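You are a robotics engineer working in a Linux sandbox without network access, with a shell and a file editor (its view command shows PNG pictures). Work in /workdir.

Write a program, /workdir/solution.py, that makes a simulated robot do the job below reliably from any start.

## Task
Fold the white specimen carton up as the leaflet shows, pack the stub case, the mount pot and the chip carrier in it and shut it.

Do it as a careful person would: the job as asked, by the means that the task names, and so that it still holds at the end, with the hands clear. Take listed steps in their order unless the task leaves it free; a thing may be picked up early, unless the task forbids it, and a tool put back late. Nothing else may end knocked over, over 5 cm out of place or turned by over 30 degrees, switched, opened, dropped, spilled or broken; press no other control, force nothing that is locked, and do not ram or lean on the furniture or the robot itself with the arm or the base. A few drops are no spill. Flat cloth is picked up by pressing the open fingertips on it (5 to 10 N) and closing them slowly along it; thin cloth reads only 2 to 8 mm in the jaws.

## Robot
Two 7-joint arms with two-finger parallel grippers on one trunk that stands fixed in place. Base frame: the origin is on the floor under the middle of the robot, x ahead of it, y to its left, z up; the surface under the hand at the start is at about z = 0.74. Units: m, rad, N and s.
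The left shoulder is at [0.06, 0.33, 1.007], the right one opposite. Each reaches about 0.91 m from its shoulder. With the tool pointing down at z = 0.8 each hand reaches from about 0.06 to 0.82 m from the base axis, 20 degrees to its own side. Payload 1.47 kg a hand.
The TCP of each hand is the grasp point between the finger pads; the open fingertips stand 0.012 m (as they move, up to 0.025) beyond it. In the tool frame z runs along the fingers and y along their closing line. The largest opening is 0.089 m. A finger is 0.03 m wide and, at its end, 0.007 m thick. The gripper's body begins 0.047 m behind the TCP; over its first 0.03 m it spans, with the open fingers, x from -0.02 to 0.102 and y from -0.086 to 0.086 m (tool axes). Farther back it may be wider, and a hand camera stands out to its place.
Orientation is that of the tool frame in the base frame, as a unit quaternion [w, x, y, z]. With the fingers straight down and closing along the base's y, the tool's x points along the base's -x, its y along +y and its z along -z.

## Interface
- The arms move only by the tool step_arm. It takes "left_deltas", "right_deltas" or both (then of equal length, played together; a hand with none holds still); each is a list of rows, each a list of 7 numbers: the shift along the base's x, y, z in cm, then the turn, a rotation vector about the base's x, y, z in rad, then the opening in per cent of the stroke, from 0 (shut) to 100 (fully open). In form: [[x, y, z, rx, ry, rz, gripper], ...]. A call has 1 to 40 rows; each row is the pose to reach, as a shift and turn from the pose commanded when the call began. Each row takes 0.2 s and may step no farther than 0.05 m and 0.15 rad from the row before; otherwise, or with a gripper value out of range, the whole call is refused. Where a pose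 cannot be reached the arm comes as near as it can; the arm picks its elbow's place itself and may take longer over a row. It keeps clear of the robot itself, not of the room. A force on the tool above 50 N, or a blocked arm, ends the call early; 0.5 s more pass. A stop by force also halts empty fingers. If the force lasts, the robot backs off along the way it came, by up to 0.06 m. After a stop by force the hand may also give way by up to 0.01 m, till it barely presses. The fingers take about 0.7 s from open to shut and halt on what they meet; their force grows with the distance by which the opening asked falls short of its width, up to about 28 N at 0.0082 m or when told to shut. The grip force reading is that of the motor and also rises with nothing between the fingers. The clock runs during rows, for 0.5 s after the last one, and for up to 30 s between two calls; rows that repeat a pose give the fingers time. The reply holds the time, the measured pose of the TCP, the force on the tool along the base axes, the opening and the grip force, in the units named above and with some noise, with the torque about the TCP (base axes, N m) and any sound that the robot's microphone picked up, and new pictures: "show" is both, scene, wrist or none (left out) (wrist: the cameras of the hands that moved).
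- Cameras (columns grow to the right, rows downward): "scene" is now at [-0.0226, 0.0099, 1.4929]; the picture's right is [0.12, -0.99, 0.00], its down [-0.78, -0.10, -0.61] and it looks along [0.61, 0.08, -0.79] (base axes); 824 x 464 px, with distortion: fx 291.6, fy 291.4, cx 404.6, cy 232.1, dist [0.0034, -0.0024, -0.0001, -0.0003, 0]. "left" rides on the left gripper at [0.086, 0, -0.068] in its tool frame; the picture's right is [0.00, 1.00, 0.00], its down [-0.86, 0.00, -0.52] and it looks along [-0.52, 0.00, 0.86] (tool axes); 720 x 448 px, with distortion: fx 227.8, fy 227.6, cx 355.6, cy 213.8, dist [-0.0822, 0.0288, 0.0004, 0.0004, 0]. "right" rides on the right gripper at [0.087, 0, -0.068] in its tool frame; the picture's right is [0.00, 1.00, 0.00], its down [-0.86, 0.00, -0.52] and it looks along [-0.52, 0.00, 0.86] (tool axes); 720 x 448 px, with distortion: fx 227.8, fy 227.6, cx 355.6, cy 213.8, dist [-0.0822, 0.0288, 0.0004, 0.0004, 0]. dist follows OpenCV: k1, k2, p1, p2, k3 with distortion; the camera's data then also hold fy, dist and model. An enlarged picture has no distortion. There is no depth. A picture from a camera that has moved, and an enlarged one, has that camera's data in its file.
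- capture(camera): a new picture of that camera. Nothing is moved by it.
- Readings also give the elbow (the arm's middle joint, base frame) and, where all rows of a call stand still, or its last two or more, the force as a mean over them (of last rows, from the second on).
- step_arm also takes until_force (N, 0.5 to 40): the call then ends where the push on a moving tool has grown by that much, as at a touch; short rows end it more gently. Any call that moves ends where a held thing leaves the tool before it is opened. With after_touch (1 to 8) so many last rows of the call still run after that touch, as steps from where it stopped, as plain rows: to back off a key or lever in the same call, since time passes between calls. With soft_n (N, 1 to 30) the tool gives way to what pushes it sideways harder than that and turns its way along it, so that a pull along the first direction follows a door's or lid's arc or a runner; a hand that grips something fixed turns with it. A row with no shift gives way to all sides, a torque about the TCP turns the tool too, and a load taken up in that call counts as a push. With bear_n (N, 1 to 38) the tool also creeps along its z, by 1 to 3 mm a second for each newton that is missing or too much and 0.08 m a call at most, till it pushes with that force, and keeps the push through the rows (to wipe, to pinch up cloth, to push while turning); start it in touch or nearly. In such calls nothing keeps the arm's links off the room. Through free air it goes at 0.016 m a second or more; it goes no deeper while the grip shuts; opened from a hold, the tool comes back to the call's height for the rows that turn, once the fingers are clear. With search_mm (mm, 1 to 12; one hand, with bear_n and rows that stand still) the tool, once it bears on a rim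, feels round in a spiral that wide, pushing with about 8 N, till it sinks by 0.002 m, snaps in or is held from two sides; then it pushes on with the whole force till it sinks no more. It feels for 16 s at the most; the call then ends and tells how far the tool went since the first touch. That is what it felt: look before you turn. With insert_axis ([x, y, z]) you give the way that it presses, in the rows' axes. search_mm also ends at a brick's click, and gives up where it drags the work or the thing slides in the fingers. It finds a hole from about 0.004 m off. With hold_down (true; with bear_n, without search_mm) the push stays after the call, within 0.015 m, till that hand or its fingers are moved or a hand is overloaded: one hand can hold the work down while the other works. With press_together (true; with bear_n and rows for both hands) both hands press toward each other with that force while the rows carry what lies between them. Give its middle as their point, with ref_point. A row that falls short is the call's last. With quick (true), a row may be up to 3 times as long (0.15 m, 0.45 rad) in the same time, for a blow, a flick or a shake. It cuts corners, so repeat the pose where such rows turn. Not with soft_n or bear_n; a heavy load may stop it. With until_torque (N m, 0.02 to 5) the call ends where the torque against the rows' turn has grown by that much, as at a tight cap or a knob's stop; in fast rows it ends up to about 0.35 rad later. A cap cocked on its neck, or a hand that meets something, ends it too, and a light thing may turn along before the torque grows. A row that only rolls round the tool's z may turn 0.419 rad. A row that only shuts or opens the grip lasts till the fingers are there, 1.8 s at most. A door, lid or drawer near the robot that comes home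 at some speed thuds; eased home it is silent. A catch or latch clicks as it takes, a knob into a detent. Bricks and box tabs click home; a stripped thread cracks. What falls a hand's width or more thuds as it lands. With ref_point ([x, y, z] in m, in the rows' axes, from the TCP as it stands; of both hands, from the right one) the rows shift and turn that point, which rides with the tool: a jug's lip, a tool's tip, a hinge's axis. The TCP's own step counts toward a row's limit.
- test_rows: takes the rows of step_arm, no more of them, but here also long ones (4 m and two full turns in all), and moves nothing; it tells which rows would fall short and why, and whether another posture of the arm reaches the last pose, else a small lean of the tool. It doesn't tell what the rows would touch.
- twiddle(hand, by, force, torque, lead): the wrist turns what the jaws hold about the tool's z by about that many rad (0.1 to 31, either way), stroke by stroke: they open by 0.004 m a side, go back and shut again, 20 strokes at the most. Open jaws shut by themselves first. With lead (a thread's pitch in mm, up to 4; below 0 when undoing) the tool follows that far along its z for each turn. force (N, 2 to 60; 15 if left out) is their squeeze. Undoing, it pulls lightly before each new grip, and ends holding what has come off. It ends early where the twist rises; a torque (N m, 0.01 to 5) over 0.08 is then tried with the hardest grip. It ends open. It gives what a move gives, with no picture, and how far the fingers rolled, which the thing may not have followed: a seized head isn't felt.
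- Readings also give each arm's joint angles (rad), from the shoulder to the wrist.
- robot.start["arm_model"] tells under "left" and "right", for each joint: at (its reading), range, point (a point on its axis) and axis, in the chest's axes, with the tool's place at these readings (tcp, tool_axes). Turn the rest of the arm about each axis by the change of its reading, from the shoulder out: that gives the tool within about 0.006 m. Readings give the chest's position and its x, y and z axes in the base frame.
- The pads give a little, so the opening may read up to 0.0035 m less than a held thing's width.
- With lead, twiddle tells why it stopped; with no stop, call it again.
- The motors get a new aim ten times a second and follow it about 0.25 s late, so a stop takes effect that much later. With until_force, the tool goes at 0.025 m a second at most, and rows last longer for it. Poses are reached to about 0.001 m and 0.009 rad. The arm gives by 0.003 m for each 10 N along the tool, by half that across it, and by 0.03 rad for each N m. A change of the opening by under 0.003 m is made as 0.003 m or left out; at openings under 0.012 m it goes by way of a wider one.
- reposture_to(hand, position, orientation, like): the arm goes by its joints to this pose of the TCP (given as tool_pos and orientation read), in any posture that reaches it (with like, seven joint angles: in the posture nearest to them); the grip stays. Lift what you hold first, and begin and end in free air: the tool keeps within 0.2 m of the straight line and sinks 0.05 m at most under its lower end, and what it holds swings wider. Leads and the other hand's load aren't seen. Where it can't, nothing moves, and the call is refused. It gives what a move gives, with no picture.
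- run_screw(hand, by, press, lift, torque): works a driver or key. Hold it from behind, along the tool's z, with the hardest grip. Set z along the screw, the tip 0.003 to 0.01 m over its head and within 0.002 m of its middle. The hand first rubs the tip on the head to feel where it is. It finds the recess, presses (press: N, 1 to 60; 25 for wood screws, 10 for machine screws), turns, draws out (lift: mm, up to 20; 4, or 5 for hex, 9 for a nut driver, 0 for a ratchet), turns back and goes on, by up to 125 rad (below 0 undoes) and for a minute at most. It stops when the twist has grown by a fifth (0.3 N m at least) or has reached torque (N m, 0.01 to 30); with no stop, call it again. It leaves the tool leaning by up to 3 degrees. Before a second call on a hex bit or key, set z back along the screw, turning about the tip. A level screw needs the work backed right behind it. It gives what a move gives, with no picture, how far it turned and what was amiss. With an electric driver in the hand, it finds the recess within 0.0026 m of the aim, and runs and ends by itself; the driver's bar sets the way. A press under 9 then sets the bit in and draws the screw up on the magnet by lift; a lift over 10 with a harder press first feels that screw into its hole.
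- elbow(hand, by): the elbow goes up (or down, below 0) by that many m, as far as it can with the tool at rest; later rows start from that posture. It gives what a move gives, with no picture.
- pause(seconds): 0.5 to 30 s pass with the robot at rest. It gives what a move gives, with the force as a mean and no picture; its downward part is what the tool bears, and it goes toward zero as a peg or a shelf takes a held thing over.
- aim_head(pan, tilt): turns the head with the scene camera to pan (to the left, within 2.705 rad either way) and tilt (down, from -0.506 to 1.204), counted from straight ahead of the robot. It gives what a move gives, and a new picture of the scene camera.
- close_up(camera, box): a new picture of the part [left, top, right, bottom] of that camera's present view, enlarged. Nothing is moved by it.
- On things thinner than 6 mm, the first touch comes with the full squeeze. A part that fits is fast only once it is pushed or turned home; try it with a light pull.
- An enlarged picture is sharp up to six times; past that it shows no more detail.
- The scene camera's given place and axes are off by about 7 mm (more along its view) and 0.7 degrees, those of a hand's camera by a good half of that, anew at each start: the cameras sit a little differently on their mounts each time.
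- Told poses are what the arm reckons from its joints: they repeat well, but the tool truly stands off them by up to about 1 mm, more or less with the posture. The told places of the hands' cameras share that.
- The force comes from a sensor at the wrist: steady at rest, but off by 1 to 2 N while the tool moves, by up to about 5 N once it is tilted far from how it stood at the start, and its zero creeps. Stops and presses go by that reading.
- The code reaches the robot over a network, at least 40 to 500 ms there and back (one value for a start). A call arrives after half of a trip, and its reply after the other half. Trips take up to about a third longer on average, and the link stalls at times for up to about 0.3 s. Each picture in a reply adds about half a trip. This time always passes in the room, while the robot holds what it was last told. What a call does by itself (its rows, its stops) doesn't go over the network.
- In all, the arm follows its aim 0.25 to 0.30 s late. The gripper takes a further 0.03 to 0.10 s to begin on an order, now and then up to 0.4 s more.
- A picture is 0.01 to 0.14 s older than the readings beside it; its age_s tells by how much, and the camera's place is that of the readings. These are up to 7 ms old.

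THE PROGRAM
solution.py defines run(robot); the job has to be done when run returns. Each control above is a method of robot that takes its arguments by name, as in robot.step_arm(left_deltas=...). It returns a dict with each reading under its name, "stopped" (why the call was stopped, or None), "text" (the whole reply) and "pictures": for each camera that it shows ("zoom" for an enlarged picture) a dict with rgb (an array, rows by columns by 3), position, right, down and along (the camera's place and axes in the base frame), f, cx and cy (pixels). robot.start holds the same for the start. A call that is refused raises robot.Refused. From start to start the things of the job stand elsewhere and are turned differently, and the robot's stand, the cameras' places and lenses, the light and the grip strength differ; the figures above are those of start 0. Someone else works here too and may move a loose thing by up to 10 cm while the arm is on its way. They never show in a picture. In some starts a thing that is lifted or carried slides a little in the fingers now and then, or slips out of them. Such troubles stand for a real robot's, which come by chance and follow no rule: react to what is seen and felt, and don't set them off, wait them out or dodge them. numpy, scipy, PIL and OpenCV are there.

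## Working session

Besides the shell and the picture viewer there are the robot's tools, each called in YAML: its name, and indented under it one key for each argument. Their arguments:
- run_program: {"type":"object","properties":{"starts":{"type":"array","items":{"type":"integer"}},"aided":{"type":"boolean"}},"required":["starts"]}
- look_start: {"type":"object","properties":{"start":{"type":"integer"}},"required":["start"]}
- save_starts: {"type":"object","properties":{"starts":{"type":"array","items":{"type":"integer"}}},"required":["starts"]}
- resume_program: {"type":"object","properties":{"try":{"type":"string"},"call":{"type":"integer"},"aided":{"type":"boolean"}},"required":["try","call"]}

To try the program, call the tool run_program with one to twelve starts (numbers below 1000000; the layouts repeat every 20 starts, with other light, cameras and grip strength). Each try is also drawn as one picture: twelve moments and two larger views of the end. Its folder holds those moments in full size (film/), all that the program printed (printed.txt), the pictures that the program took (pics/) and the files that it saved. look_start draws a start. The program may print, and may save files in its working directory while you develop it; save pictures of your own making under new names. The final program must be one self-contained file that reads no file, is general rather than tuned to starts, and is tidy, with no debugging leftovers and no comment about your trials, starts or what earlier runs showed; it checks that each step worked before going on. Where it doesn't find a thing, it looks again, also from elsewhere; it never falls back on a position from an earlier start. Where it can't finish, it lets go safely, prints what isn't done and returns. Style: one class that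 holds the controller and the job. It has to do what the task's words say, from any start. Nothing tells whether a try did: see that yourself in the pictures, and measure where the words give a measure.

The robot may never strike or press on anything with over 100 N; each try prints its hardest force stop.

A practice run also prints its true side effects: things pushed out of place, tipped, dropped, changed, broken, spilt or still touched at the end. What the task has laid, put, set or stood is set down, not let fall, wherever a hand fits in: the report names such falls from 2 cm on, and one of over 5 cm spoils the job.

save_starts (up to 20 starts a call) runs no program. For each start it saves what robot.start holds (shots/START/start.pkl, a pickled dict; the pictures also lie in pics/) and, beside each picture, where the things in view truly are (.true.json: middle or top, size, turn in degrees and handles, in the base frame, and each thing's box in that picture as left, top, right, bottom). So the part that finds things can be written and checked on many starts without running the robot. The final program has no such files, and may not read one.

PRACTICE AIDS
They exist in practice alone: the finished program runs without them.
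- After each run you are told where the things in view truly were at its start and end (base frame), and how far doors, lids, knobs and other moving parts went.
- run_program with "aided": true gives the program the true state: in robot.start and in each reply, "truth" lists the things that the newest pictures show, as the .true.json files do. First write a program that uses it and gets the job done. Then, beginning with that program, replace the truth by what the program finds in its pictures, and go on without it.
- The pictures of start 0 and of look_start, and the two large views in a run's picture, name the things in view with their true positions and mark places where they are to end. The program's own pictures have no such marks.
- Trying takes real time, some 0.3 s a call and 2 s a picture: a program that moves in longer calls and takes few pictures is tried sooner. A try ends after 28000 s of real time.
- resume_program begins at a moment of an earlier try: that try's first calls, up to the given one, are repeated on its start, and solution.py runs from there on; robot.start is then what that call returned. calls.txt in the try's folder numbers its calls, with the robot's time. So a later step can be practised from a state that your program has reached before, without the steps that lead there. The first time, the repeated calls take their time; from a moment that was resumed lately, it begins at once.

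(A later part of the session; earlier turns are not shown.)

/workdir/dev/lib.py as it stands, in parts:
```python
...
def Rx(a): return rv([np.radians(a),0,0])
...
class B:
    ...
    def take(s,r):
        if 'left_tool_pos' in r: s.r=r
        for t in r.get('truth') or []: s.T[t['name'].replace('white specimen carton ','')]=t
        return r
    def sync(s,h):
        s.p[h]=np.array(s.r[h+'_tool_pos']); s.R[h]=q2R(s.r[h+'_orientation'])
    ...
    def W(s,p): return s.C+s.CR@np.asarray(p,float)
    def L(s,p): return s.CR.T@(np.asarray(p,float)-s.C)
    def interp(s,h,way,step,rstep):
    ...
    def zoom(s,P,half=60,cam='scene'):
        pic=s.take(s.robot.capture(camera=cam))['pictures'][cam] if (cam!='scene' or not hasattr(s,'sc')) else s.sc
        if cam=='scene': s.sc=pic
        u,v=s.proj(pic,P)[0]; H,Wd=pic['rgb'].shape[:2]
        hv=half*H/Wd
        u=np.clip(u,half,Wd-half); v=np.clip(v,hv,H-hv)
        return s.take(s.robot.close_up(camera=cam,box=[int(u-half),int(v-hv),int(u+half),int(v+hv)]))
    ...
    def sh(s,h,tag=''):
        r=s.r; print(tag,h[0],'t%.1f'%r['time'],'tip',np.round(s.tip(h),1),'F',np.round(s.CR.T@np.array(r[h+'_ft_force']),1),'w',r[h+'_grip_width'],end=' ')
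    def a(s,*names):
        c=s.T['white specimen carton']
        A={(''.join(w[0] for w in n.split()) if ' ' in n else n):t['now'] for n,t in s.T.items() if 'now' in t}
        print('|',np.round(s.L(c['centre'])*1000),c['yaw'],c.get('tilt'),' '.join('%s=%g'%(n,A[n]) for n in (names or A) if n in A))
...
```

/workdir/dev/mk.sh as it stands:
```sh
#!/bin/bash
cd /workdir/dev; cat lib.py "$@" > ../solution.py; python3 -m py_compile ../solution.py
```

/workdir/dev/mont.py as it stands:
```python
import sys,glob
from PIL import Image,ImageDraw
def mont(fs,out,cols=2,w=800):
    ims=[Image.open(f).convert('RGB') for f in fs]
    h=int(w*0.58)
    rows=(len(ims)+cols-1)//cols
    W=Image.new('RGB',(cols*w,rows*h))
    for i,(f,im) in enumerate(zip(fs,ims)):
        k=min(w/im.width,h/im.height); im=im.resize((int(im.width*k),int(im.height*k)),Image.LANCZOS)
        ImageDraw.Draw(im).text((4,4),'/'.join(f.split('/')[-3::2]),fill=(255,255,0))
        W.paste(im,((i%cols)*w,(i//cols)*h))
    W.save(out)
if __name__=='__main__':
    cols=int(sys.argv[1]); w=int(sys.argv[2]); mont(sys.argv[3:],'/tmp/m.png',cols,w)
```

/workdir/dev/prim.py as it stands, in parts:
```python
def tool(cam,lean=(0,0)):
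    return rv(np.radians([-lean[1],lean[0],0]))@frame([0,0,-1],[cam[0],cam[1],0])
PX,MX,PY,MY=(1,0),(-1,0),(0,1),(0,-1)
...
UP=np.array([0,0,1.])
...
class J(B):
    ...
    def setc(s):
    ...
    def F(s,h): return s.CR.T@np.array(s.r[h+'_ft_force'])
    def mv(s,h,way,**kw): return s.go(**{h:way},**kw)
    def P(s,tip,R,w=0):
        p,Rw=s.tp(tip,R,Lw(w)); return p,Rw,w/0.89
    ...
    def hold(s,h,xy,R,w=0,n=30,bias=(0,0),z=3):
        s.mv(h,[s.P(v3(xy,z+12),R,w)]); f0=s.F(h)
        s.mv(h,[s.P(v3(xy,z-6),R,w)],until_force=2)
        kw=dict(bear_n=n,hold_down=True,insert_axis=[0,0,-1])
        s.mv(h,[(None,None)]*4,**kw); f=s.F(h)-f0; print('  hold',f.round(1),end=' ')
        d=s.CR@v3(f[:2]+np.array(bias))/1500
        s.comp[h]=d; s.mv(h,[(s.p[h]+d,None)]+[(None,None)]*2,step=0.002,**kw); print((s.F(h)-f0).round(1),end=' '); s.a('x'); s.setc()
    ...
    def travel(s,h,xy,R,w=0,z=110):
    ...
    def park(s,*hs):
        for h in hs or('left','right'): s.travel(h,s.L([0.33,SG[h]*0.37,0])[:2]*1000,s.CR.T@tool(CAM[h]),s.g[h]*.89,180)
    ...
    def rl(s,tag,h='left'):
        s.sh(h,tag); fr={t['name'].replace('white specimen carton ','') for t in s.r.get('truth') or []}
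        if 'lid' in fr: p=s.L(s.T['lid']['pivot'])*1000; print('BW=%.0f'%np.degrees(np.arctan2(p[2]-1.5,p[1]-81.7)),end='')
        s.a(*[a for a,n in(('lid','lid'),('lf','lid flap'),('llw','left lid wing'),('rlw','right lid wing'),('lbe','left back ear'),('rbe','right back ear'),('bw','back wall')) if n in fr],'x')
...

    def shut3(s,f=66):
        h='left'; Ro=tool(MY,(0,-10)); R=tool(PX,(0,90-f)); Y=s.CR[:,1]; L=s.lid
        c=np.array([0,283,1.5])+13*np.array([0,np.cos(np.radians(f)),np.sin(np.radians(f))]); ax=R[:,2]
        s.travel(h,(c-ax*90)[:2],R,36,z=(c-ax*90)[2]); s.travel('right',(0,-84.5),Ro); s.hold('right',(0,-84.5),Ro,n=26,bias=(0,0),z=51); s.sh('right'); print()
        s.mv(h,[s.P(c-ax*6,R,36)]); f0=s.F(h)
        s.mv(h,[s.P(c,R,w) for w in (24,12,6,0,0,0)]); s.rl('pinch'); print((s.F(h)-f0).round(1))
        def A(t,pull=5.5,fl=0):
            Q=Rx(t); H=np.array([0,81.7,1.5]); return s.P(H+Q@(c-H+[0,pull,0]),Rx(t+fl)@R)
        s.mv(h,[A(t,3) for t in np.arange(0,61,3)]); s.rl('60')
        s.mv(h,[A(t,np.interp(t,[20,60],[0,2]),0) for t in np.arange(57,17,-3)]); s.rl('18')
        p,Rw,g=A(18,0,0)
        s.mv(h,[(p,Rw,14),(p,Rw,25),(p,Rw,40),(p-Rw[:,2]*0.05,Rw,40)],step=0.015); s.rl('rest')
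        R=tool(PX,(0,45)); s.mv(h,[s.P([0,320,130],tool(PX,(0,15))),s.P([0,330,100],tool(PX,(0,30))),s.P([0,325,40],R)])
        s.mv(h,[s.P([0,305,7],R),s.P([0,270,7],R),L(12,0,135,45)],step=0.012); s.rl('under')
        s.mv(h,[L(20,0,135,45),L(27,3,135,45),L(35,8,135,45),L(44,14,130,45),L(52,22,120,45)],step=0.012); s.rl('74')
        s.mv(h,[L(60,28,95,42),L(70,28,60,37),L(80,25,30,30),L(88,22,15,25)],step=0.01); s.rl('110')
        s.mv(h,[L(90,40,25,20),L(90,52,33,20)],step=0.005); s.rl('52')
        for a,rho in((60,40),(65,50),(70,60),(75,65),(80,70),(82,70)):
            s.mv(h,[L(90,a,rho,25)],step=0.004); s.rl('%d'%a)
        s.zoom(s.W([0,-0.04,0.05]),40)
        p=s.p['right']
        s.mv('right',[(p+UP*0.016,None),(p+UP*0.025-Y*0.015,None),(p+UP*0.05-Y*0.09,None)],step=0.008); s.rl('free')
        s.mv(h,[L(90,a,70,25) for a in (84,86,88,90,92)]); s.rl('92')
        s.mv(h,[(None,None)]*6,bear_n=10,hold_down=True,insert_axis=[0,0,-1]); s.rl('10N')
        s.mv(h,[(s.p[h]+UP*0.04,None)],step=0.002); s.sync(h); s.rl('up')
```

View /tmp/m.png

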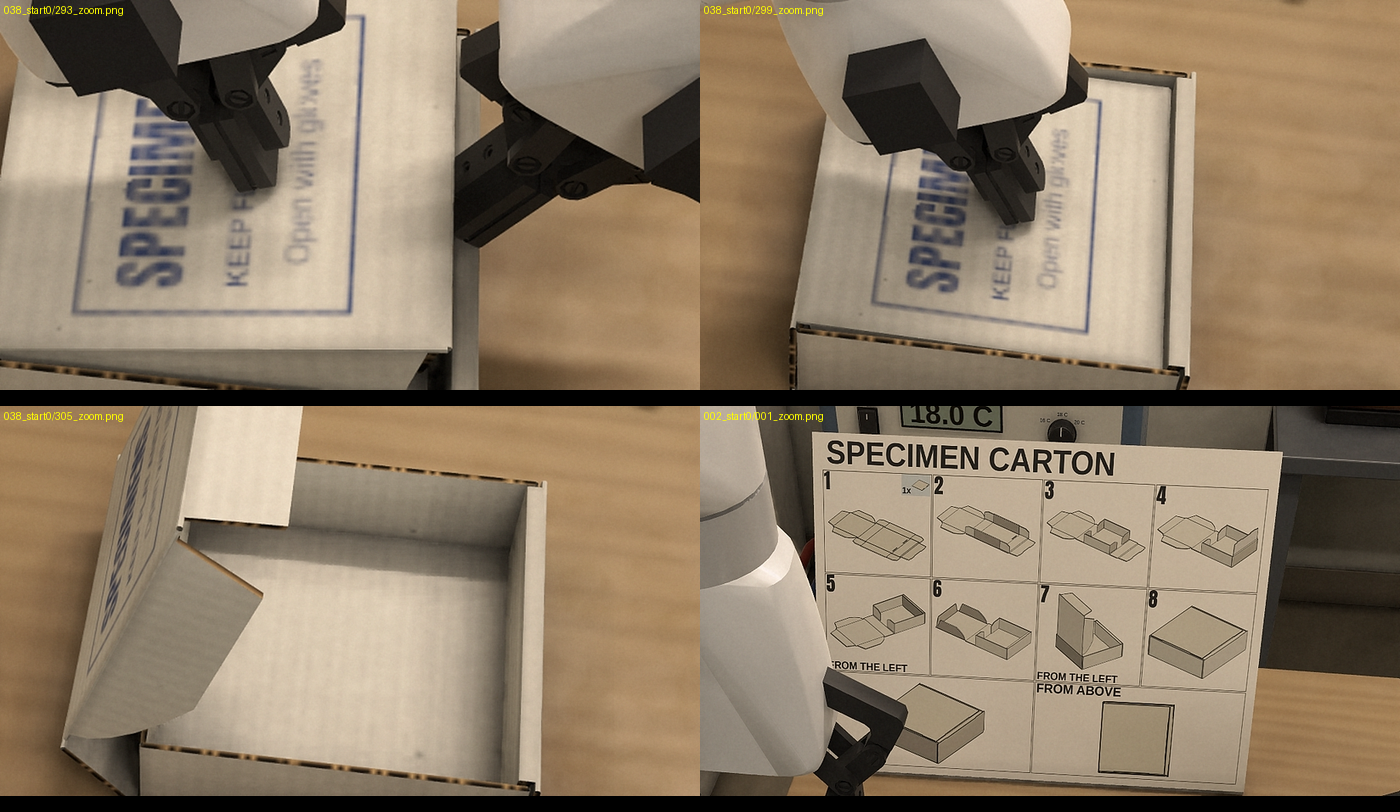

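```bash
cd /workdir/dev
python3 - <<'E'
s=open('prim.py').read()
i=s.index("    def shut3(s")
s=s[:i]+'''    def roll(s,h,c,rot,n):
        c=s.W(np.array(c)/1000.); way=[]
        for u in np.arange(1,9)/8:
            Q=s.CR@Rx(rot*u)@s.CR.T; way.append((c+Q@(s.p[h]-c),Q@s.R[h]))
        s.mv(h,way+[(None,None)],bear_n=n,hold_down=True,insert_axis=[0,0,-1]); s.sh(h,'  roll'); print()
    def shut3(s,f=66):
        h='left'; Ro=tool(MY,(0,-20)); R=tool(PX,(0,90-f)); Y=s.CR[:,1]; L=s.lid
        c=np.array([0,283,1.5])+13*np.array([0,np.cos(np.radians(f)),np.sin(np.radians(f))]); ax=R[:,2]
        s.travel(h,(c-ax*90)[:2],R,36,z=(c-ax*90)[2]); s.travel('right',(0,-86),Ro); s.hold('right',(0,-86),Ro,n=24,bias=(0,0),z=50); s.sh('right'); print()
        s.mv(h,[s.P(c-ax*6,R,36)]); f0=s.F(h)
        s.mv(h,[s.P(c,R,w) for w in (24,12,6,0,0,0)]); s.rl('pinch'); print((s.F(h)-f0).round(1))
        def A(t,pull=5.5,fl=0):
            Q=Rx(t); H=np.array([0,81.7,1.5]); return s.P(H+Q@(c-H+[0,pull,0]),Rx(t+fl)@R)
        s.mv(h,[A(t,3) for t in np.arange(0,61,3)]); s.rl('60')
        s.mv(h,[A(t,np.interp(t,[20,60],[0,2]),0) for t in np.arange(57,17,-3)])
        p,Rw,g=A(18,0,0)
        s.mv(h,[(p,Rw,14),(p,Rw,25),(p,Rw,40),(p-Rw[:,2]*0.05,Rw,40)],step=0.015); s.rl('rest')
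        R=tool(PX,(0,45)); s.mv(h,[s.P([0,320,130],tool(PX,(0,15))),s.P([0,330,100],tool(PX,(0,30))),s.P([0,325,40],R)])
        s.mv(h,[s.P([0,305,7],R),s.P([0,270,7],R),L(12,0,135,45)],step=0.012)
        s.mv(h,[L(20,0,135,45),L(27,3,135,45),L(35,8,135,45),L(44,14,130,45),L(52,22,120,45)],step=0.012); s.rl('74')
        s.mv(h,[L(60,28,95,42),L(70,28,60,37),L(80,25,30,30),L(88,22,15,25)],step=0.01); s.rl('110')
        s.mv(h,[L(90,40,25,20),L(90,52,35,20),L(90,60,45,20)],step=0.005); s.rl('60')
    def shut4(s):
        h='left'; Y=s.CR[:,1]; L=s.lid
        s.roll('right',(0,-83,51),-8,14)
        s.mv(h,[L(90,66,52,20)],step=0.004); s.rl('66')
        s.roll('right',(0,-83,51),-8,14)
        s.zoom(s.W([0,-0.04,0.07]),50)
        for a,rho in((70,55),(74,55),(78,55),(82,55),(85,55)):
            s.mv(h,[L(90,a,rho,20)],step=0.003); s.rl('%d'%a)
        s.zoom(s.W([0,-0.04,0.05]),40)
        p=s.p['right']
        s.mv('right',[(p+UP*0.012,None),(p+UP*0.02-Y*0.015,None),(p+UP*0.05-Y*0.09,None)],step=0.008); s.rl('free')
        s.mv(h,[L(90,a,55,20) for a in (86,88,90,92)]); s.rl('92')
        s.mv(h,[(None,None)]*6,bear_n=12,hold_down=True,insert_axis=[0,0,-1]); s.rl('12N')
        s.mv(h,[(s.p[h]+UP*0.04,None)],step=0.002); s.sync(h); s.rl('up')
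'''
open('prim.py','w').write(s)
E
cat > e21.py <<'E'
def run(robot):
    b=J(robot); b.take(robot.capture(camera='scene')); b.setc()
    b.shut3(); b.shut4()
    b.park(); b.a(); b.take(robot.pause(seconds=20)); b.a(); b.zoom(b.W([0,0.0,0.05]),50)
E
./mk.sh prim.py e21.py
```

```text
(no output)
```

resume_program:
  try: "039_start0"
  call: 211
  aided: true

```text
start 0: the program ran to its end; ended at 627 s after 40 calls; force stops 0; side effects: none; picture: runs/040_start0/film.png
truly, at the start (base frame, m): white specimen carton middle [0.503, -0.01, 0.741], turned 0.0 degrees; stub case middle [0.767, 0.145, 0.75], turned -102.0 degrees; white specimen carton inside top [0.503, -0.008, 0.743], turned 0.0 degrees; mount pot middle [0.737, -0.027, 0.75], turned -111.0 degrees; chip carrier middle [0.727, -0.148, 0.749], turned 54.0 degrees; white specimen carton inner wall middle [0.503, -0.17, 0.741], turned to 0.0 degrees (shut 90.0, open 0.0); white specimen carton wall top middle [0.503, -0.143, 0.741], turned to 0.0 degrees (shut 90.0, open 0.0); white specimen carton front wall middle [0.503, -0.116, 0.741], turned to -0.0 degrees (shut 90.0, open 0.0); white specimen carton left front ear middle [0.398, -0.117, 0.741], turned to -0.0 degrees (shut 90.0, open 0.0); white specimen carton right front ear middle [0.609, -0.117, 0.741], turned to -0.0 degrees (shut 90.0, open 0.0); white specimen carton left side middle [0.397, -0.01, 0.741], turned to -0.0 degrees (shut 90.0, open 0.0); white specimen carton right side middle [0.609, -0.01, 0.741], turned to -0.0 degrees (shut 90.0, open 0.0); white specimen carton left lid wing middle [0.407, 0.199, 0.741], turned to 0.0 degrees (shut 90.0, open 0.0); white specimen carton lid middle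 [0.503, 0.196, 0.741], turned to 0.0 degrees (shut 90.0, open 0.0); white specimen carton left back ear middle [0.398, 0.095, 0.741], turned to 0.0 degrees (shut 90.0, open 0.0); white specimen carton lid flap middle [0.503, 0.292, 0.741], turned to -0.0 degrees (shut 90.0, open 0.0)
truly, at the end (base frame, m): white specimen carton middle [0.511, -0.026, 0.741], turned -3.0 degrees; stub case middle [0.767, 0.145, 0.75], turned -102.0 degrees; white specimen carton inside top [0.511, -0.024, 0.743], turned -3.0 degrees; mount pot middle [0.737, -0.027, 0.75], turned -111.0 degrees; chip carrier middle [0.727, -0.148, 0.749], turned 54.0 degrees; white specimen carton left lid wing middle [0.437, 0.05, 0.852], turned to 88.8 degrees (shut 90.0, open 0.0); white specimen carton wall top middle [0.507, -0.104, 0.79], turned to 89.8 degrees (shut 90.0, open 0.0); white specimen carton front wall middle [0.506, -0.108, 0.766], turned to 89.4 degrees (shut 90.0, open 0.0); white specimen carton lid middle [0.515, 0.065, 0.853], turned to 52.9 degrees (shut 90.0, open 0.0); white specimen carton inner wall middle [0.507, -0.1, 0.766], turned to 89.3 degrees (shut 90.0, open 0.0); white specimen carton lid flap middle [0.514, 0.037, 0.945], turned to 8.2 degrees (shut 90.0, open 0.0); white specimen carton left back ear middle [0.46, 0.056, 0.766], turned to 88.2 degrees (shut 90.0, open 0.0); white specimen carton back wall middle [0.515, 0.07, 0.761], turned to 52.3 degrees (shut 90.0, open 0.0); white specimen carton left side middle [0.429, -0.022, 0.766], turned to 89.2 degrees (shut 90.0, open 0.0); new target middle [0.69, -0.42, 0.759], turned -90.0 degrees; white specimen carton right lid wing middle [0.59, 0.042, 0.852], turned to 91.8 degrees (shut 90.0, open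 0.0)
truly, parts that move: white specimen carton inner wall turns from 90 (shut) to 0 (open) degrees: 0 at the start, 0 to 89.3 on the way, 89.3 at the end; white specimen carton wall top turns from 90 (shut) to 0 (open) degrees: 0 at the start, 0 to 89.8 on the way, 89.8 at the end; white specimen carton front wall turns from 90 (shut) to 0 (open) degrees: -0 at the start, -0 to 90.5 on the way, 89.4 at the end; white specimen carton left front ear turns from 90 (shut) to 0 (open) degrees: -0 at the start, -0 to -0 on the way, -0 at the end; white specimen carton right front ear turns from 90 (shut) to 0 (open) degrees: -0 at the start, -0 to -0 on the way, -0 at the end; white specimen carton left side turns from 90 (shut) to 0 (open) degrees: -0 at the start, -0 to 89.3 on the way, 89.2 at the end; white specimen carton right side turns from 90 (shut) to 0 (open) degrees: -0 at the start, -0 to 89.3 on the way, 89.2 at the end; white specimen carton left lid wing turns from 90 (shut) to 0 (open) degrees: 0 at the start, 0 to 88.8 on the way, 88.8 at the end
[-0.  1.  4.] 0.0 2 lid=15.4 lf=63.9 llw=88.8 rlw=91.9 lbe=94.2 rbe=94.9
rest l t548.7 tip [  0.  280.  125.9] F [ 0.2  0.6 -0.1] w 0.0359 BW=17| [-0.  0.  2.] 0.0 1 lid=1.9 lf=65.6 llw=88.8 rlw=91.9 lbe=94.2 rbe=94.9
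74 l t559.0 tip [  0.5 153.2 152.1] F [0.4 1.4 0.1] w 0.0 BW=64| [-0.  0.  7.] 0.0 4 lid=12.3 lf=69.4 llw=88.8 rlw=91.9 rbe=94.9 bw=54
110 l t562.7 tip [ 1.  84.6 67. ] F [-0.2  3.2  1.8] w 0.0 BW=90| [-0.  0.  2.] 0.0 0 lid=10.9 lf=69.3 llw=88.8 rlw=91.9 lbe=94.2 rbe=94.9 bw=90.7
60 l t565.6 tip [ 1.6 45.2 75.3] F [0.8 2.8 1.3] w 0.0 BW=92| [-0.  0.  3.] 0.0 1 lid=56.4 lf=69.3 llw=88.8 rlw=91.9 lbe=104.6 rbe=104.7 bw=91.1
  roll r t568.4 tip [ -0.3 -87.6  48.3] F [ 3.8 -0.3 15. ] w 0.0 
66 l t569.9 tip [ 0.9 36.6 73.9] F [-0.6  4.6  2.5] w 0.0 BW=90| [-0.  0.  2.] 0.0 0 lid=61.2 lf=69.2 llw=88.8 rlw=91.9 lbe=102.9 rbe=103 bw=91
  roll r t572.6 tip [ -0.4 -88.   49.3] F [ 2.8 -2.2 16.5] w 0.0 
70 l t575.0 tip [ 1.9 36.1 74.5] F [-4.1 11.2  9.7] w 0.0 BW=92| [ 1. -1.  1.] -1.0 0 lid=60.1 lf=80.7 llw=88.8 rlw=91.9 lbe=104.9 rbe=105 bw=91.1
74 l t576.3 tip [ 2.7 34.7 74.4] F [-6.7 14.8 16.5] w 0.0 BW=93| [ 1. -1.  1.] -1.0 0 lid=59.9 lf=80.8 llw=88.8 rlw=91.9 lbe=109.9 rbe=109.9 bw=91.3
78 l t577.6 tip [ 2.9 34.3 74.3] F [-9.  17.3 23.1] w 0.0 BW=93| [ 1. -2.  1.] -1.0 0 lid=59.8 lf=80.8 llw=88.8 rlw=91.9 lbe=111.3 rbe=111.4 bw=91.4
82 l t578.9 tip [ 3.3 34.3 74.2] F [-12.1  19.3  30.2] w 0.0 BW=93| [ 2. -2.  1.] -1.0 0 lid=59.8 lf=80.8 llw=88.8 rlw=91.9 lbe=112 rbe=112 bw=91.4
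85 l t580.2 tip [ 3.6 34.1 74.2] F [-14.6  20.6  35.6] w 0.0 BW=94| [ 2. -2.  1.] -1.0 0 lid=59.8 lf=80.7 llw=88.8 rlw=91.9 lbe=112.4 rbe=112.5 bw=91.4
free l t584.8 tip [ 1.1 26.9 54.8] F [0.7 0.2 1.9] w 0.0 BW=96| [-1. -6.  1.] -4.0 0 lid=86.4 lf=8 llw=88.8 rlw=91.9 lbe=94.9 rbe=95.9 bw=89.3
92 l t586.5 tip [ 1.  26.3 51.9] F [-2.4  0.6  8.7] w 0.0 BW=96| [-1. -6.  1.] -4.0 0 lid=88.9 lf=6.7 llw=88.8 rlw=91.9 lbe=94.9 rbe=95.9 bw=89.6
12N l t588.6 tip [ 1.1 26.2 51.5] F [-3.4  1.5 11.3] w 0.0 BW=96| [-1. -6.  1.] -4.0 0 lid=89.2 lf=2 llw=88.8 rlw=91.9 lbe=94.9 rbe=95.9 bw=89.6
up l t594.5 tip [ 1.  27.4 85.4] F [ 0.3  0.8 -0.1] w 0.0 BW=101| [ -2. -16.   2.] -3.0 0 lid=61.6 lf=8.1 llw=88.8 rlw=91.9 lbe=89 rbe=89.3 bw=81.8
| [ -2. -18.   1.] -3.0 0 lf=8.2 lid=52.9 rlw=91.8 llw=88.8 bw=52.3 lbe=88.2 rbe=89.3 rs=89.2 ls=89.2 wt=89.8 iw=89.3 fw=89.4
| [ -2. -18.   1.] -3.0 0 lf=8.2 lid=52.9 rlw=91.8 llw=88.8 bw=52.3 lbe=88.2 rbe=89.3 rs=89.2 ls=89.2 wt=89.8 iw=89.3 fw=89.4
```

```bash
cd /workdir; head -8 runs/040_start0/printed.txt; python3 dev/mont.py 2 700 runs/040_start0/pics/*zoom.png; tail -32 runs/040_start0/calls.txt | tr '\n' ';'
```

```text
  hold [-9.  -3.  24.2] [ 0.2  0.4 22.7] | [1. 1. 2.] 0.0 0 
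 r t531.9 tip [  0.3 -86.1  47.6] F [ 0.9  0.6 23.4] w 0.0 
pinch l t536.1 tip [  0.8 288.1  13.8] F [ 1.1 -2.   0. ] w 0.0031 BW=1| [-0.  0.  2.] 0.0 0 lid=0.1 lf=65.5 llw=88.8 rlw=91.9 lbe=94.2 rbe=94.9
[ 0.7 -2.6  0.1]
60 l t541.2 tip [  0.4 177.8 189.4] F [0.2 0.8 1.7] w 0.0027 BW=51| [-0.  1.  4.] 0.0 2 lid=15.4 lf=63.9 llw=88.8 rlw=91.9 lbe=94.2 rbe=94.9
rest l t548.7 tip [  0.  280.  125.9] F [ 0.2  0.6 -0.1] w 0.0359 BW=17| [-0.  0.  2.] 0.0 1 lid=1.9 lf=65.6 llw=88.8 rlw=91.9 lbe=94.2 rbe=94.9
74 l t559.0 tip [  0.5 153.2 152.1] F [0.4 1.4 0.1] w 0.0 BW=64| [-0.  0.  7.] 0.0 4 lid=12.3 lf=69.4 llw=88.8 rlw=91.9 rbe=94.9 bw=54
110 l t562.7 tip [ 1.  84.6 67. ] F [-0.2  3.2  1.8] w 0.0 BW=90| [-0.  0.  2.] 0.0 0 lid=10.9 lf=69.3 llw=88.8 rlw=91.9 lbe=94.2 rbe=94.9 bw=90.7
220 531.9 s step_arm;221 533.4 s step_arm;222 536.1 s step_arm;223 541.2 s step_arm;224 545.0 s step_arm;225 548.7 s step_arm;226 551.1 s step_arm;227 553.6 s step_arm;228 559.0 s step_arm;229 562.7 s step_arm;230 565.6 s step_arm;231 568.4 s step_arm;232 569.9 s step_arm;233 572.6 s step_arm;234 573.0 s capture;235 573.5 s close_up;236 575.0 s step_arm;237 576.3 s step_arm;238 577.6 s step_arm;239 578.9 s step_arm;240 580.2 s step_arm;241 580.5 s close_up;242 584.8 s step_arm;243 586.5 s step_arm;244 588.6 s step_arm;245 594.5 s step_arm;246 595.5 s step_arm;247 598.9 s reposture_to;248 599.9 s step_arm;249 605.1 s reposture_to;250 626.0 s pause;251 626.3 s close_up;
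```

View /tmp/m.png

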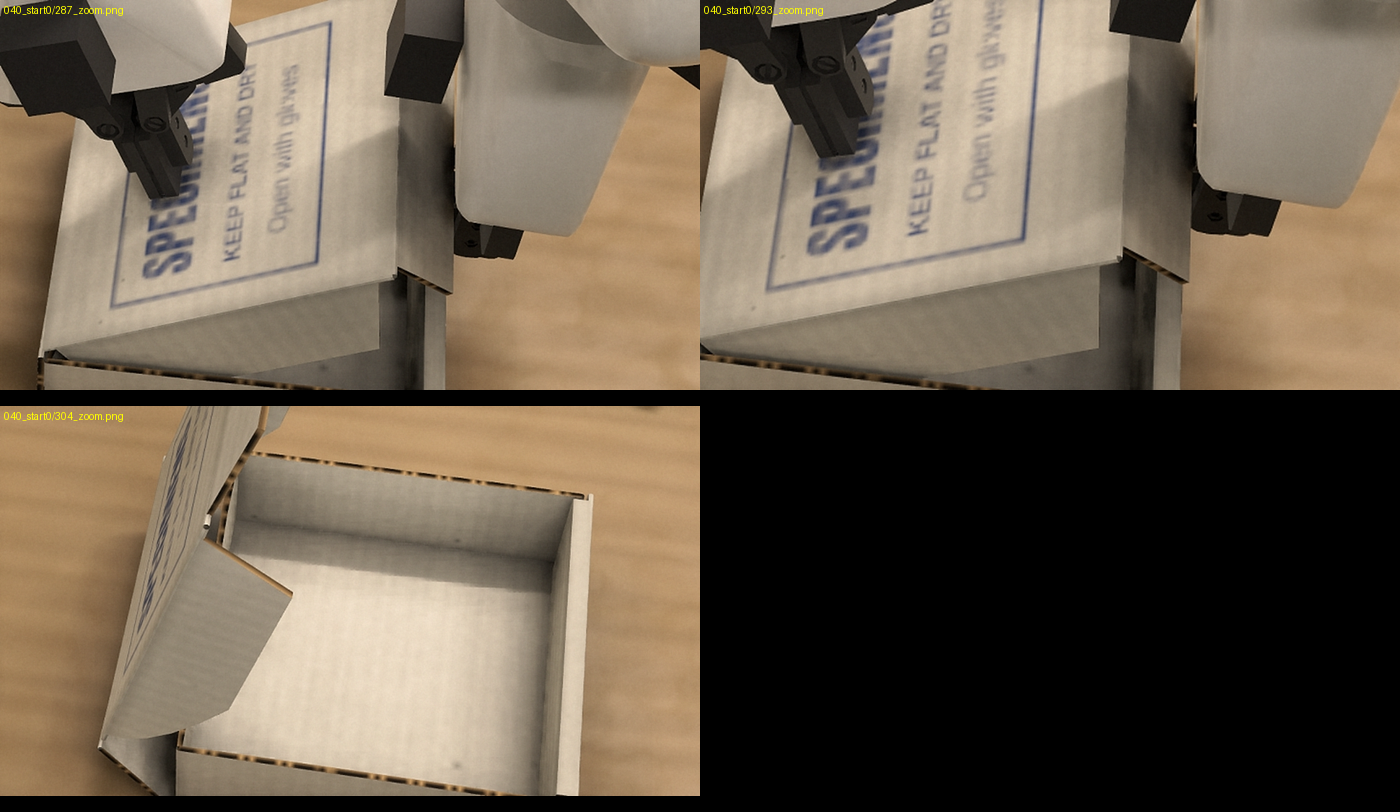

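```bash
cd /workdir/dev
python3 - <<'E'
s=open('prim.py').read()
s=s.replace("h='left'; Ro=tool(MY,(0,-20)); R=tool(PX,(0,90-f))","h='left'; Ro=tool(PX,(0,-40)); R=tool(PX,(0,90-f))")
s=s.replace("s.travel('right',(0,-86),Ro); s.hold('right',(0,-86),Ro,n=24,bias=(0,0),z=50)","s.travel('right',(0,-75.5),Ro); s.hold('right',(0,-75.5),Ro,n=22,bias=(0,0),z=55)")
s=s.replace("s.mv(h,[L(90,40,25,20),L(90,52,35,20),L(90,60,45,20)],step=0.005); s.rl('60')","s.mv(h,[L(90,40,25,20),L(90,48,45,20),L(90,55,72,20),L(90,64,70,20)],step=0.005); s.rl('64')")
i=s.index("    def shut4(s")
s=s[:i]+'''    def shut4(s):
        h='left'; Y=s.CR[:,1]; L=s.lid
        s.roll('right',(0,-80,51),-12,14); s.rl('28')
        s.mv(h,[L(90,68,70,20)],step=0.004); s.rl('68')
        s.roll('right',(0,-80,51),-9,14); s.rl('19')
        s.zoom(s.W([0,-0.04,0.07]),50)
        for a in (72,76,80,84):
            s.mv(h,[L(90,a,68,20)],step=0.003); s.rl('%d'%a)
        s.zoom(s.W([0,-0.04,0.05]),40)
        p=s.p['right']
        s.mv('right',[(p+UP*0.012-Y*0.002,None),(p+UP*0.02-Y*0.015,None),(p+UP*0.05-Y*0.09,None)],step=0.008); s.rl('free')
        s.mv(h,[L(90,a,66,20) for a in (86,88,90,92)]); s.rl('92')
        s.mv(h,[(None,None)]*6,bear_n=12,hold_down=True,insert_axis=[0,0,-1]); s.rl('12N')
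        s.mv(h,[(s.p[h]+UP*0.03,None)],step=0.002); s.sync(h); s.rl('up')
'''
open('prim.py','w').write(s)
E
./mk.sh prim.py e21.py
```

```text
(no output)
```

resume_program:
  try: "039_start0"
  call: 211
  aided: true

```text
start 0: the program ran to its end; ended at 620 s after 39 calls; force stops 1, the hardest at 51 N; side effects: none; picture: runs/041_start0/film.png
truly, at the start (base frame, m): white specimen carton middle [0.503, -0.01, 0.741], turned 0.0 degrees; stub case middle [0.767, 0.145, 0.75], turned -102.0 degrees; white specimen carton inside top [0.503, -0.008, 0.743], turned 0.0 degrees; mount pot middle [0.737, -0.027, 0.75], turned -111.0 degrees; chip carrier middle [0.727, -0.148, 0.749], turned 54.0 degrees; white specimen carton inner wall middle [0.503, -0.17, 0.741], turned to 0.0 degrees (shut 90.0, open 0.0); white specimen carton wall top middle [0.503, -0.143, 0.741], turned to 0.0 degrees (shut 90.0, open 0.0); white specimen carton front wall middle [0.503, -0.116, 0.741], turned to -0.0 degrees (shut 90.0, open 0.0); white specimen carton left front ear middle [0.398, -0.117, 0.741], turned to -0.0 degrees (shut 90.0, open 0.0); white specimen carton right front ear middle [0.609, -0.117, 0.741], turned to -0.0 degrees (shut 90.0, open 0.0); white specimen carton left side middle [0.397, -0.01, 0.741], turned to -0.0 degrees (shut 90.0, open 0.0); white specimen carton right side middle [0.609, -0.01, 0.741], turned to -0.0 degrees (shut 90.0, open 0.0); white specimen carton left lid wing middle [0.407, 0.199, 0.741], turned to 0.0 degrees (shut 90.0, open 0.0); white specimen carton lid middle [0.503, 0.196, 0.741], turned to 0.0 degrees (shut 90.0, open 0.0); white specimen carton left back ear middle [0.398,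 0.095, 0.741], turned to 0.0 degrees (shut 90.0, open 0.0); white specimen carton lid flap middle [0.503, 0.292, 0.741], turned to -0.0 degrees (shut 90.0, open 0.0)
truly, at the end (base frame, m): white specimen carton middle [0.516, -0.025, 0.741], turned 0.0 degrees; stub case middle [0.767, 0.145, 0.75], turned -102.0 degrees; white specimen carton inside top [0.516, -0.023, 0.743], turned 0.0 degrees; mount pot middle [0.737, -0.027, 0.75], turned -111.0 degrees; chip carrier middle [0.727, -0.148, 0.749], turned 54.0 degrees; white specimen carton left lid wing middle [0.439, 0.055, 0.854], turned to 88.8 degrees (shut 90.0, open 0.0); white specimen carton left front ear middle [0.463, -0.103, 0.766], turned to 89.6 degrees (shut 90.0, open 0.0); white specimen carton wall top middle [0.516, -0.103, 0.79], turned to 90.0 degrees (shut 90.0, open 0.0); white specimen carton lid middle [0.516, 0.073, 0.854], turned to 49.4 degrees (shut 90.0, open 0.0); white specimen carton front wall middle [0.516, -0.107, 0.766], turned to 89.4 degrees (shut 90.0, open 0.0); white specimen carton inner wall middle [0.516, -0.099, 0.766], turned to 89.2 degrees (shut 90.0, open 0.0); white specimen carton lid flap middle [0.516, 0.043, 0.939], turned to 49.8 degrees (shut 90.0, open 0.0); white specimen carton left back ear middle [0.461, 0.054, 0.766], turned to 89.4 degrees (shut 90.0, open 0.0); white specimen carton back wall middle [0.516, 0.072, 0.76], turned to 50.9 degrees (shut 90.0, open 0.0); white specimen carton right front ear middle [0.568, -0.103, 0.766], turned to 89.6 degrees (shut 90.0, open 0.0); white specimen carton left side middle [0.434, -0.025, 0.766], turned to 89.2 degrees (shut 90.0, open 0.0)
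truly, parts that move: white specimen carton inner wall turns from 90 (shut) to 0 (open) degrees: 0 at the start, 0 to 89.3 on the way, 89.2 at the end; white specimen carton wall top turns from 90 (shut) to 0 (open) degrees: 0 at the start, 0 to 90 on the way, 90 at the end; white specimen carton front wall turns from 90 (shut) to 0 (open) degrees: -0 at the start, -0 to 90.5 on the way, 89.4 at the end; white specimen carton left front ear turns from 90 (shut) to 0 (open) degrees: -0 at the start, -0 to 90.8 on the way, 89.6 at the end; white specimen carton right front ear turns from 90 (shut) to 0 (open) degrees: -0 at the start, -0 to 90.8 on the way, 89.6 at the end; white specimen carton left side turns from 90 (shut) to 0 (open) degrees: -0 at the start, -0 to 89.3 on the way, 89.2 at the end; white specimen carton right side turns from 90 (shut) to 0 (open) degrees: -0 at the start, -0 to 89.3 on the way, 89.2 at the end; white specimen carton left lid wing turns from 90 (shut) to 0 (open) degrees: 0 at the start, 0 to 88.8 on the way, 88.8 at the end
 0.0 0 lid=1.9 lf=65.5 llw=88.8 rlw=91.9
74 l t556.1 tip [ -0.5 152.3 153.2] F [1.1 1.7 0.1] w 0.0 BW=63| [0. 1. 6.] 0.0 3 lid=12.9 lf=69.4 llw=88.8 rlw=91.9
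110 l t559.8 tip [ 0.9 84.2 66.7] F [0.6 2.8 1.6] w 0.0 BW=90| [0. 1. 2.] 0.0 0 lid=11.9 llw=88.8 rlw=91.9 lbe=94.2 rbe=94.9 bw=90.7
64 l t564.3 tip [-0.4 19.4 83.4] F [0.6 2.1 0.8] w 0.0 BW=91| [0. 1. 2.] 0.0 0 lid=61 lf=69.3 llw=88.8 rlw=91.9 lbe=104.5 bw=91.1
  roll r t567.0 tip [  0.5 -74.9  51.4] F [ 1.9  1.7 14.9] w 0.0 
28 l t567.0 tip [-0.3 20.  83.8] F [-0.4  2.5  1.6] w 0.0 BW=91| [ 0. -0.  2.] 0.0 0 lid=60.5 lf=73.2 llw=88.8 rlw=91.9 lbe=99.4 bw=90.8
68 l t568.4 tip [-0.2 19.1 82.2] F [-4.5  6.6  9. ] w 0.0 BW=91| [ 0. -0.  1.] 0.0 0 lid=61.5 lf=73 llw=88.8 rlw=91.9 lbe=99.4 bw=90.9
  roll r t571.1 tip [  0.4 -75.6  50.9] F [ 1.8 -1.1 13.7] w 0.0 
19 l t571.1 tip [ 0.1 21.1 83.5] F [-6.2  9.9 12. ] w 0.0 BW=90| [ 0. -0.  1.] 0.0 0 lid=61.7 lf=80.1 llw=88.8 rlw=91.9 lbe=95 bw=89.5
72 l t573.5 tip [ 0.2 20.7 83.3] F [-9.2 11.5 19.8] w 0.0 BW=90| [ 0. -0.  1.] 0.0 0 lid=61.5 lf=80.1 llw=88.8 rlw=91.9 lbe=94.9 rbe=95.9 bw=89.7
76 l t574.7 tip [ 0.7 19.6 83.3] F [-13.4  15.4  28.3] w 0.0 BW=91| [ 1. -0.  1.] -1.0 0 lid=61.1 lf=80.3 llw=88.8 rlw=91.9 lbe=94.9 rbe=95.9 bw=90.1
80 l t576.0 tip [ 3.1 17.5 83.1] F [-13.3  16.1  35.3] w 0.0 BW=94| [ 3. -2.  1.] -1.0 0 lid=60.7 lf=80.5 llw=88.8 rlw=91.9 lbe=94.9 rbe=95.9 bw=90.5
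  stopped: stopped in row 2 (left hand): the force on the tool passed its limit at 51 
84 l t577.6 tip [ 3.7 17.7 83.4] F [-1.2  3.1  4.1] w 0.0 BW=94| [ 4. -2.  1.] -1.0 0 lid=60.8 lf=77.8 llw=88.8 rlw=91.9 lbe=94.9 rbe=95.9 bw=90.7
free l t582.0 tip [ 3.5 16.8 82.6] F [0.2 1.2 0.8] w 0.0 BW=96| [ 4. -4.  1.] -1.0 0 lid=61.1 lf=56.4 llw=88.8 rlw=91.9 lbe=95 rbe=95.8 bw=90.7
92 l t583.7 tip [ 1.1 14.7 53.7] F [-3.4  3.9 13.6] w 0.0 BW=96| [ 4. -4.  1.] -1.0 0 lid=86.4 lf=29.6 llw=88.8 rlw=91.9 lbe=95 rbe=95.8 bw=90.7
12N l t585.8 tip [ 1.2 14.6 53.5] F [-3.1  3.5 12.5] w 0.0 BW=96| [ 4. -4.  1.] -1.0 0 lid=86.6 lf=26.8 llw=88.8 rlw=91.9 lbe=95 rbe=95.8 bw=90.7
up l t589.7 tip [-0.2 15.4 76.8] F [0.4 0.7 0.2] w 0.0 BW=101| [  3. -13.   1.] 0.0 0 lid=70.1 lf=49.7 llw=88.8 rlw=91.9 lbe=93.6 rbe=93.6 bw=85
| [  3. -16.   1.] 0.0 0 lf=49.8 lid=49.4 rlw=91.8 llw=88.8 bw=50.9 lbe=89.4 rbe=91 rs=89.2 ls=89.2 lfe=89.6 wt=90 fw=89.4 iw=89.2 rfe=89.6
| [  3. -16.   1.] 0.0 0 lf=49.8 lid=49.4 rlw=91.8 llw=88.8 bw=50.9 lbe=89.4 rbe=91 rs=89.2 ls=89.2 lfe=89.6 wt=90 fw=89.4 iw=89.2 rfe=89.6
```

```bash
cd /workdir; python3 - <<'E'
from PIL import Image
import glob
f=sorted(glob.glob('runs/041_start0/pics/*zoom.png'))
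a=[Image.open(x) for x in f[:2]]
print(a[0].size)
m=Image.new('RGB',(1400,600))
for i,im in enumerate(a):
    w,h=im.size
    m.paste(im.crop((int(w*.42),0,w,int(h*.88))).resize((700,600)),(700*i,0))
m=m.point(lambda v:int(255*(v/255)**0.55))
m.save('/tmp/m.png')
E
```

```text
(824, 460)
```

View /tmp/m.png

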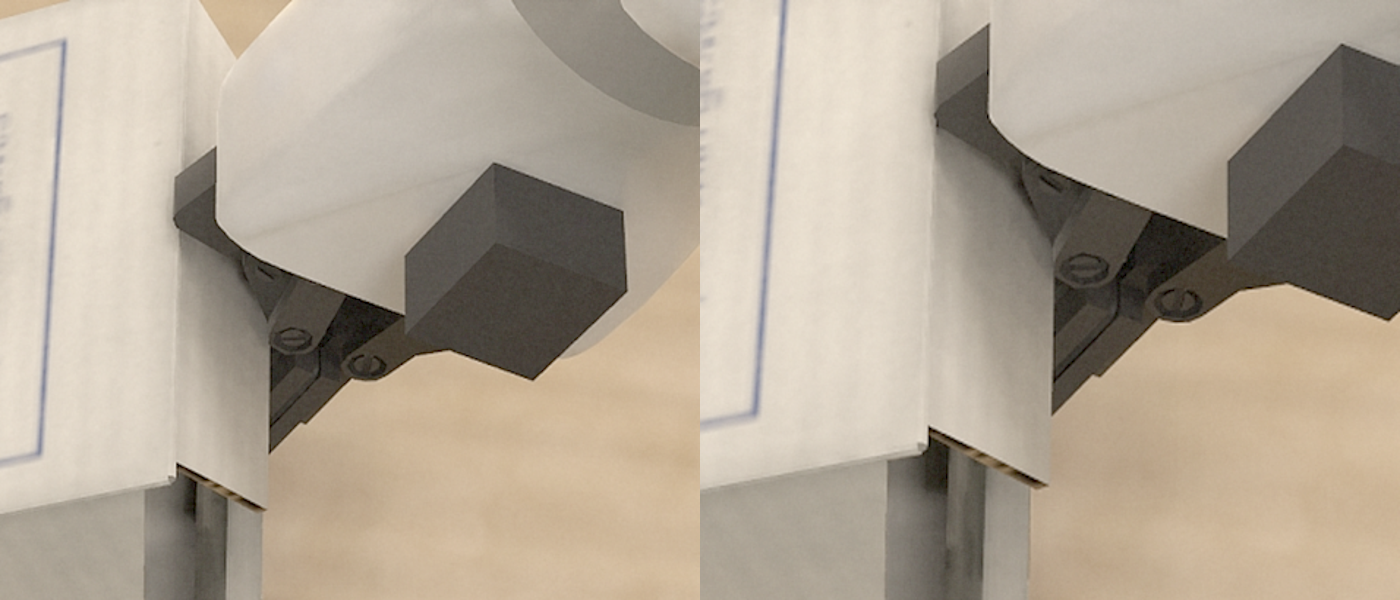

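```bash
cd /workdir/dev
python3 - <<'E'
s=open('prim.py').read()
s=s.replace("Ro=tool(PX,(0,-40))","Ro=tool(PX,(0,-48))")
s=s.replace("s.travel('right',(0,-75.5),Ro); s.hold('right',(0,-75.5),Ro,n=22,bias=(0,0),z=55)","s.travel('right',(0,-76),Ro); s.hold('right',(0,-76),Ro,n=20,bias=(0,0),z=55)")
s=s.replace("L(90,64,70,20)],step=0.005); s.rl('64')","L(90,64,70,20),L(90,70,69,20)],step=0.005); s.rl('70')")
s=s.replace("""        s.roll('right',(0,-80,51),-12,14); s.rl('28')
        s.mv(h,[L(90,68,70,20)],step=0.004); s.rl('68')
        s.roll('right',(0,-80,51),-9,14); s.rl('19')
        s.zoom(s.W([0,-0.04,0.07]),50)
        for a in (72,76,80,84):
            s.mv(h,[L(90,a,68,20)],step=0.003); s.rl('%d'%a)
""","""        s.roll('right',(0,-80,51),-18,14); s.rl('30')
        s.roll('right',(0,-80,51),-13,14); s.rl('17')
        s.zoom(s.W([0,-0.04,0.07]),50)
        for a in (75,80,84):
            s.mv(h,[L(90,a,68,20)],step=0.003); s.rl('%d'%a)
            if s.F(h)[2]>22: return
""")
open('prim.py','w').write(s)
E
./mk.sh prim.py e21.py
```

```text
(no output)
```

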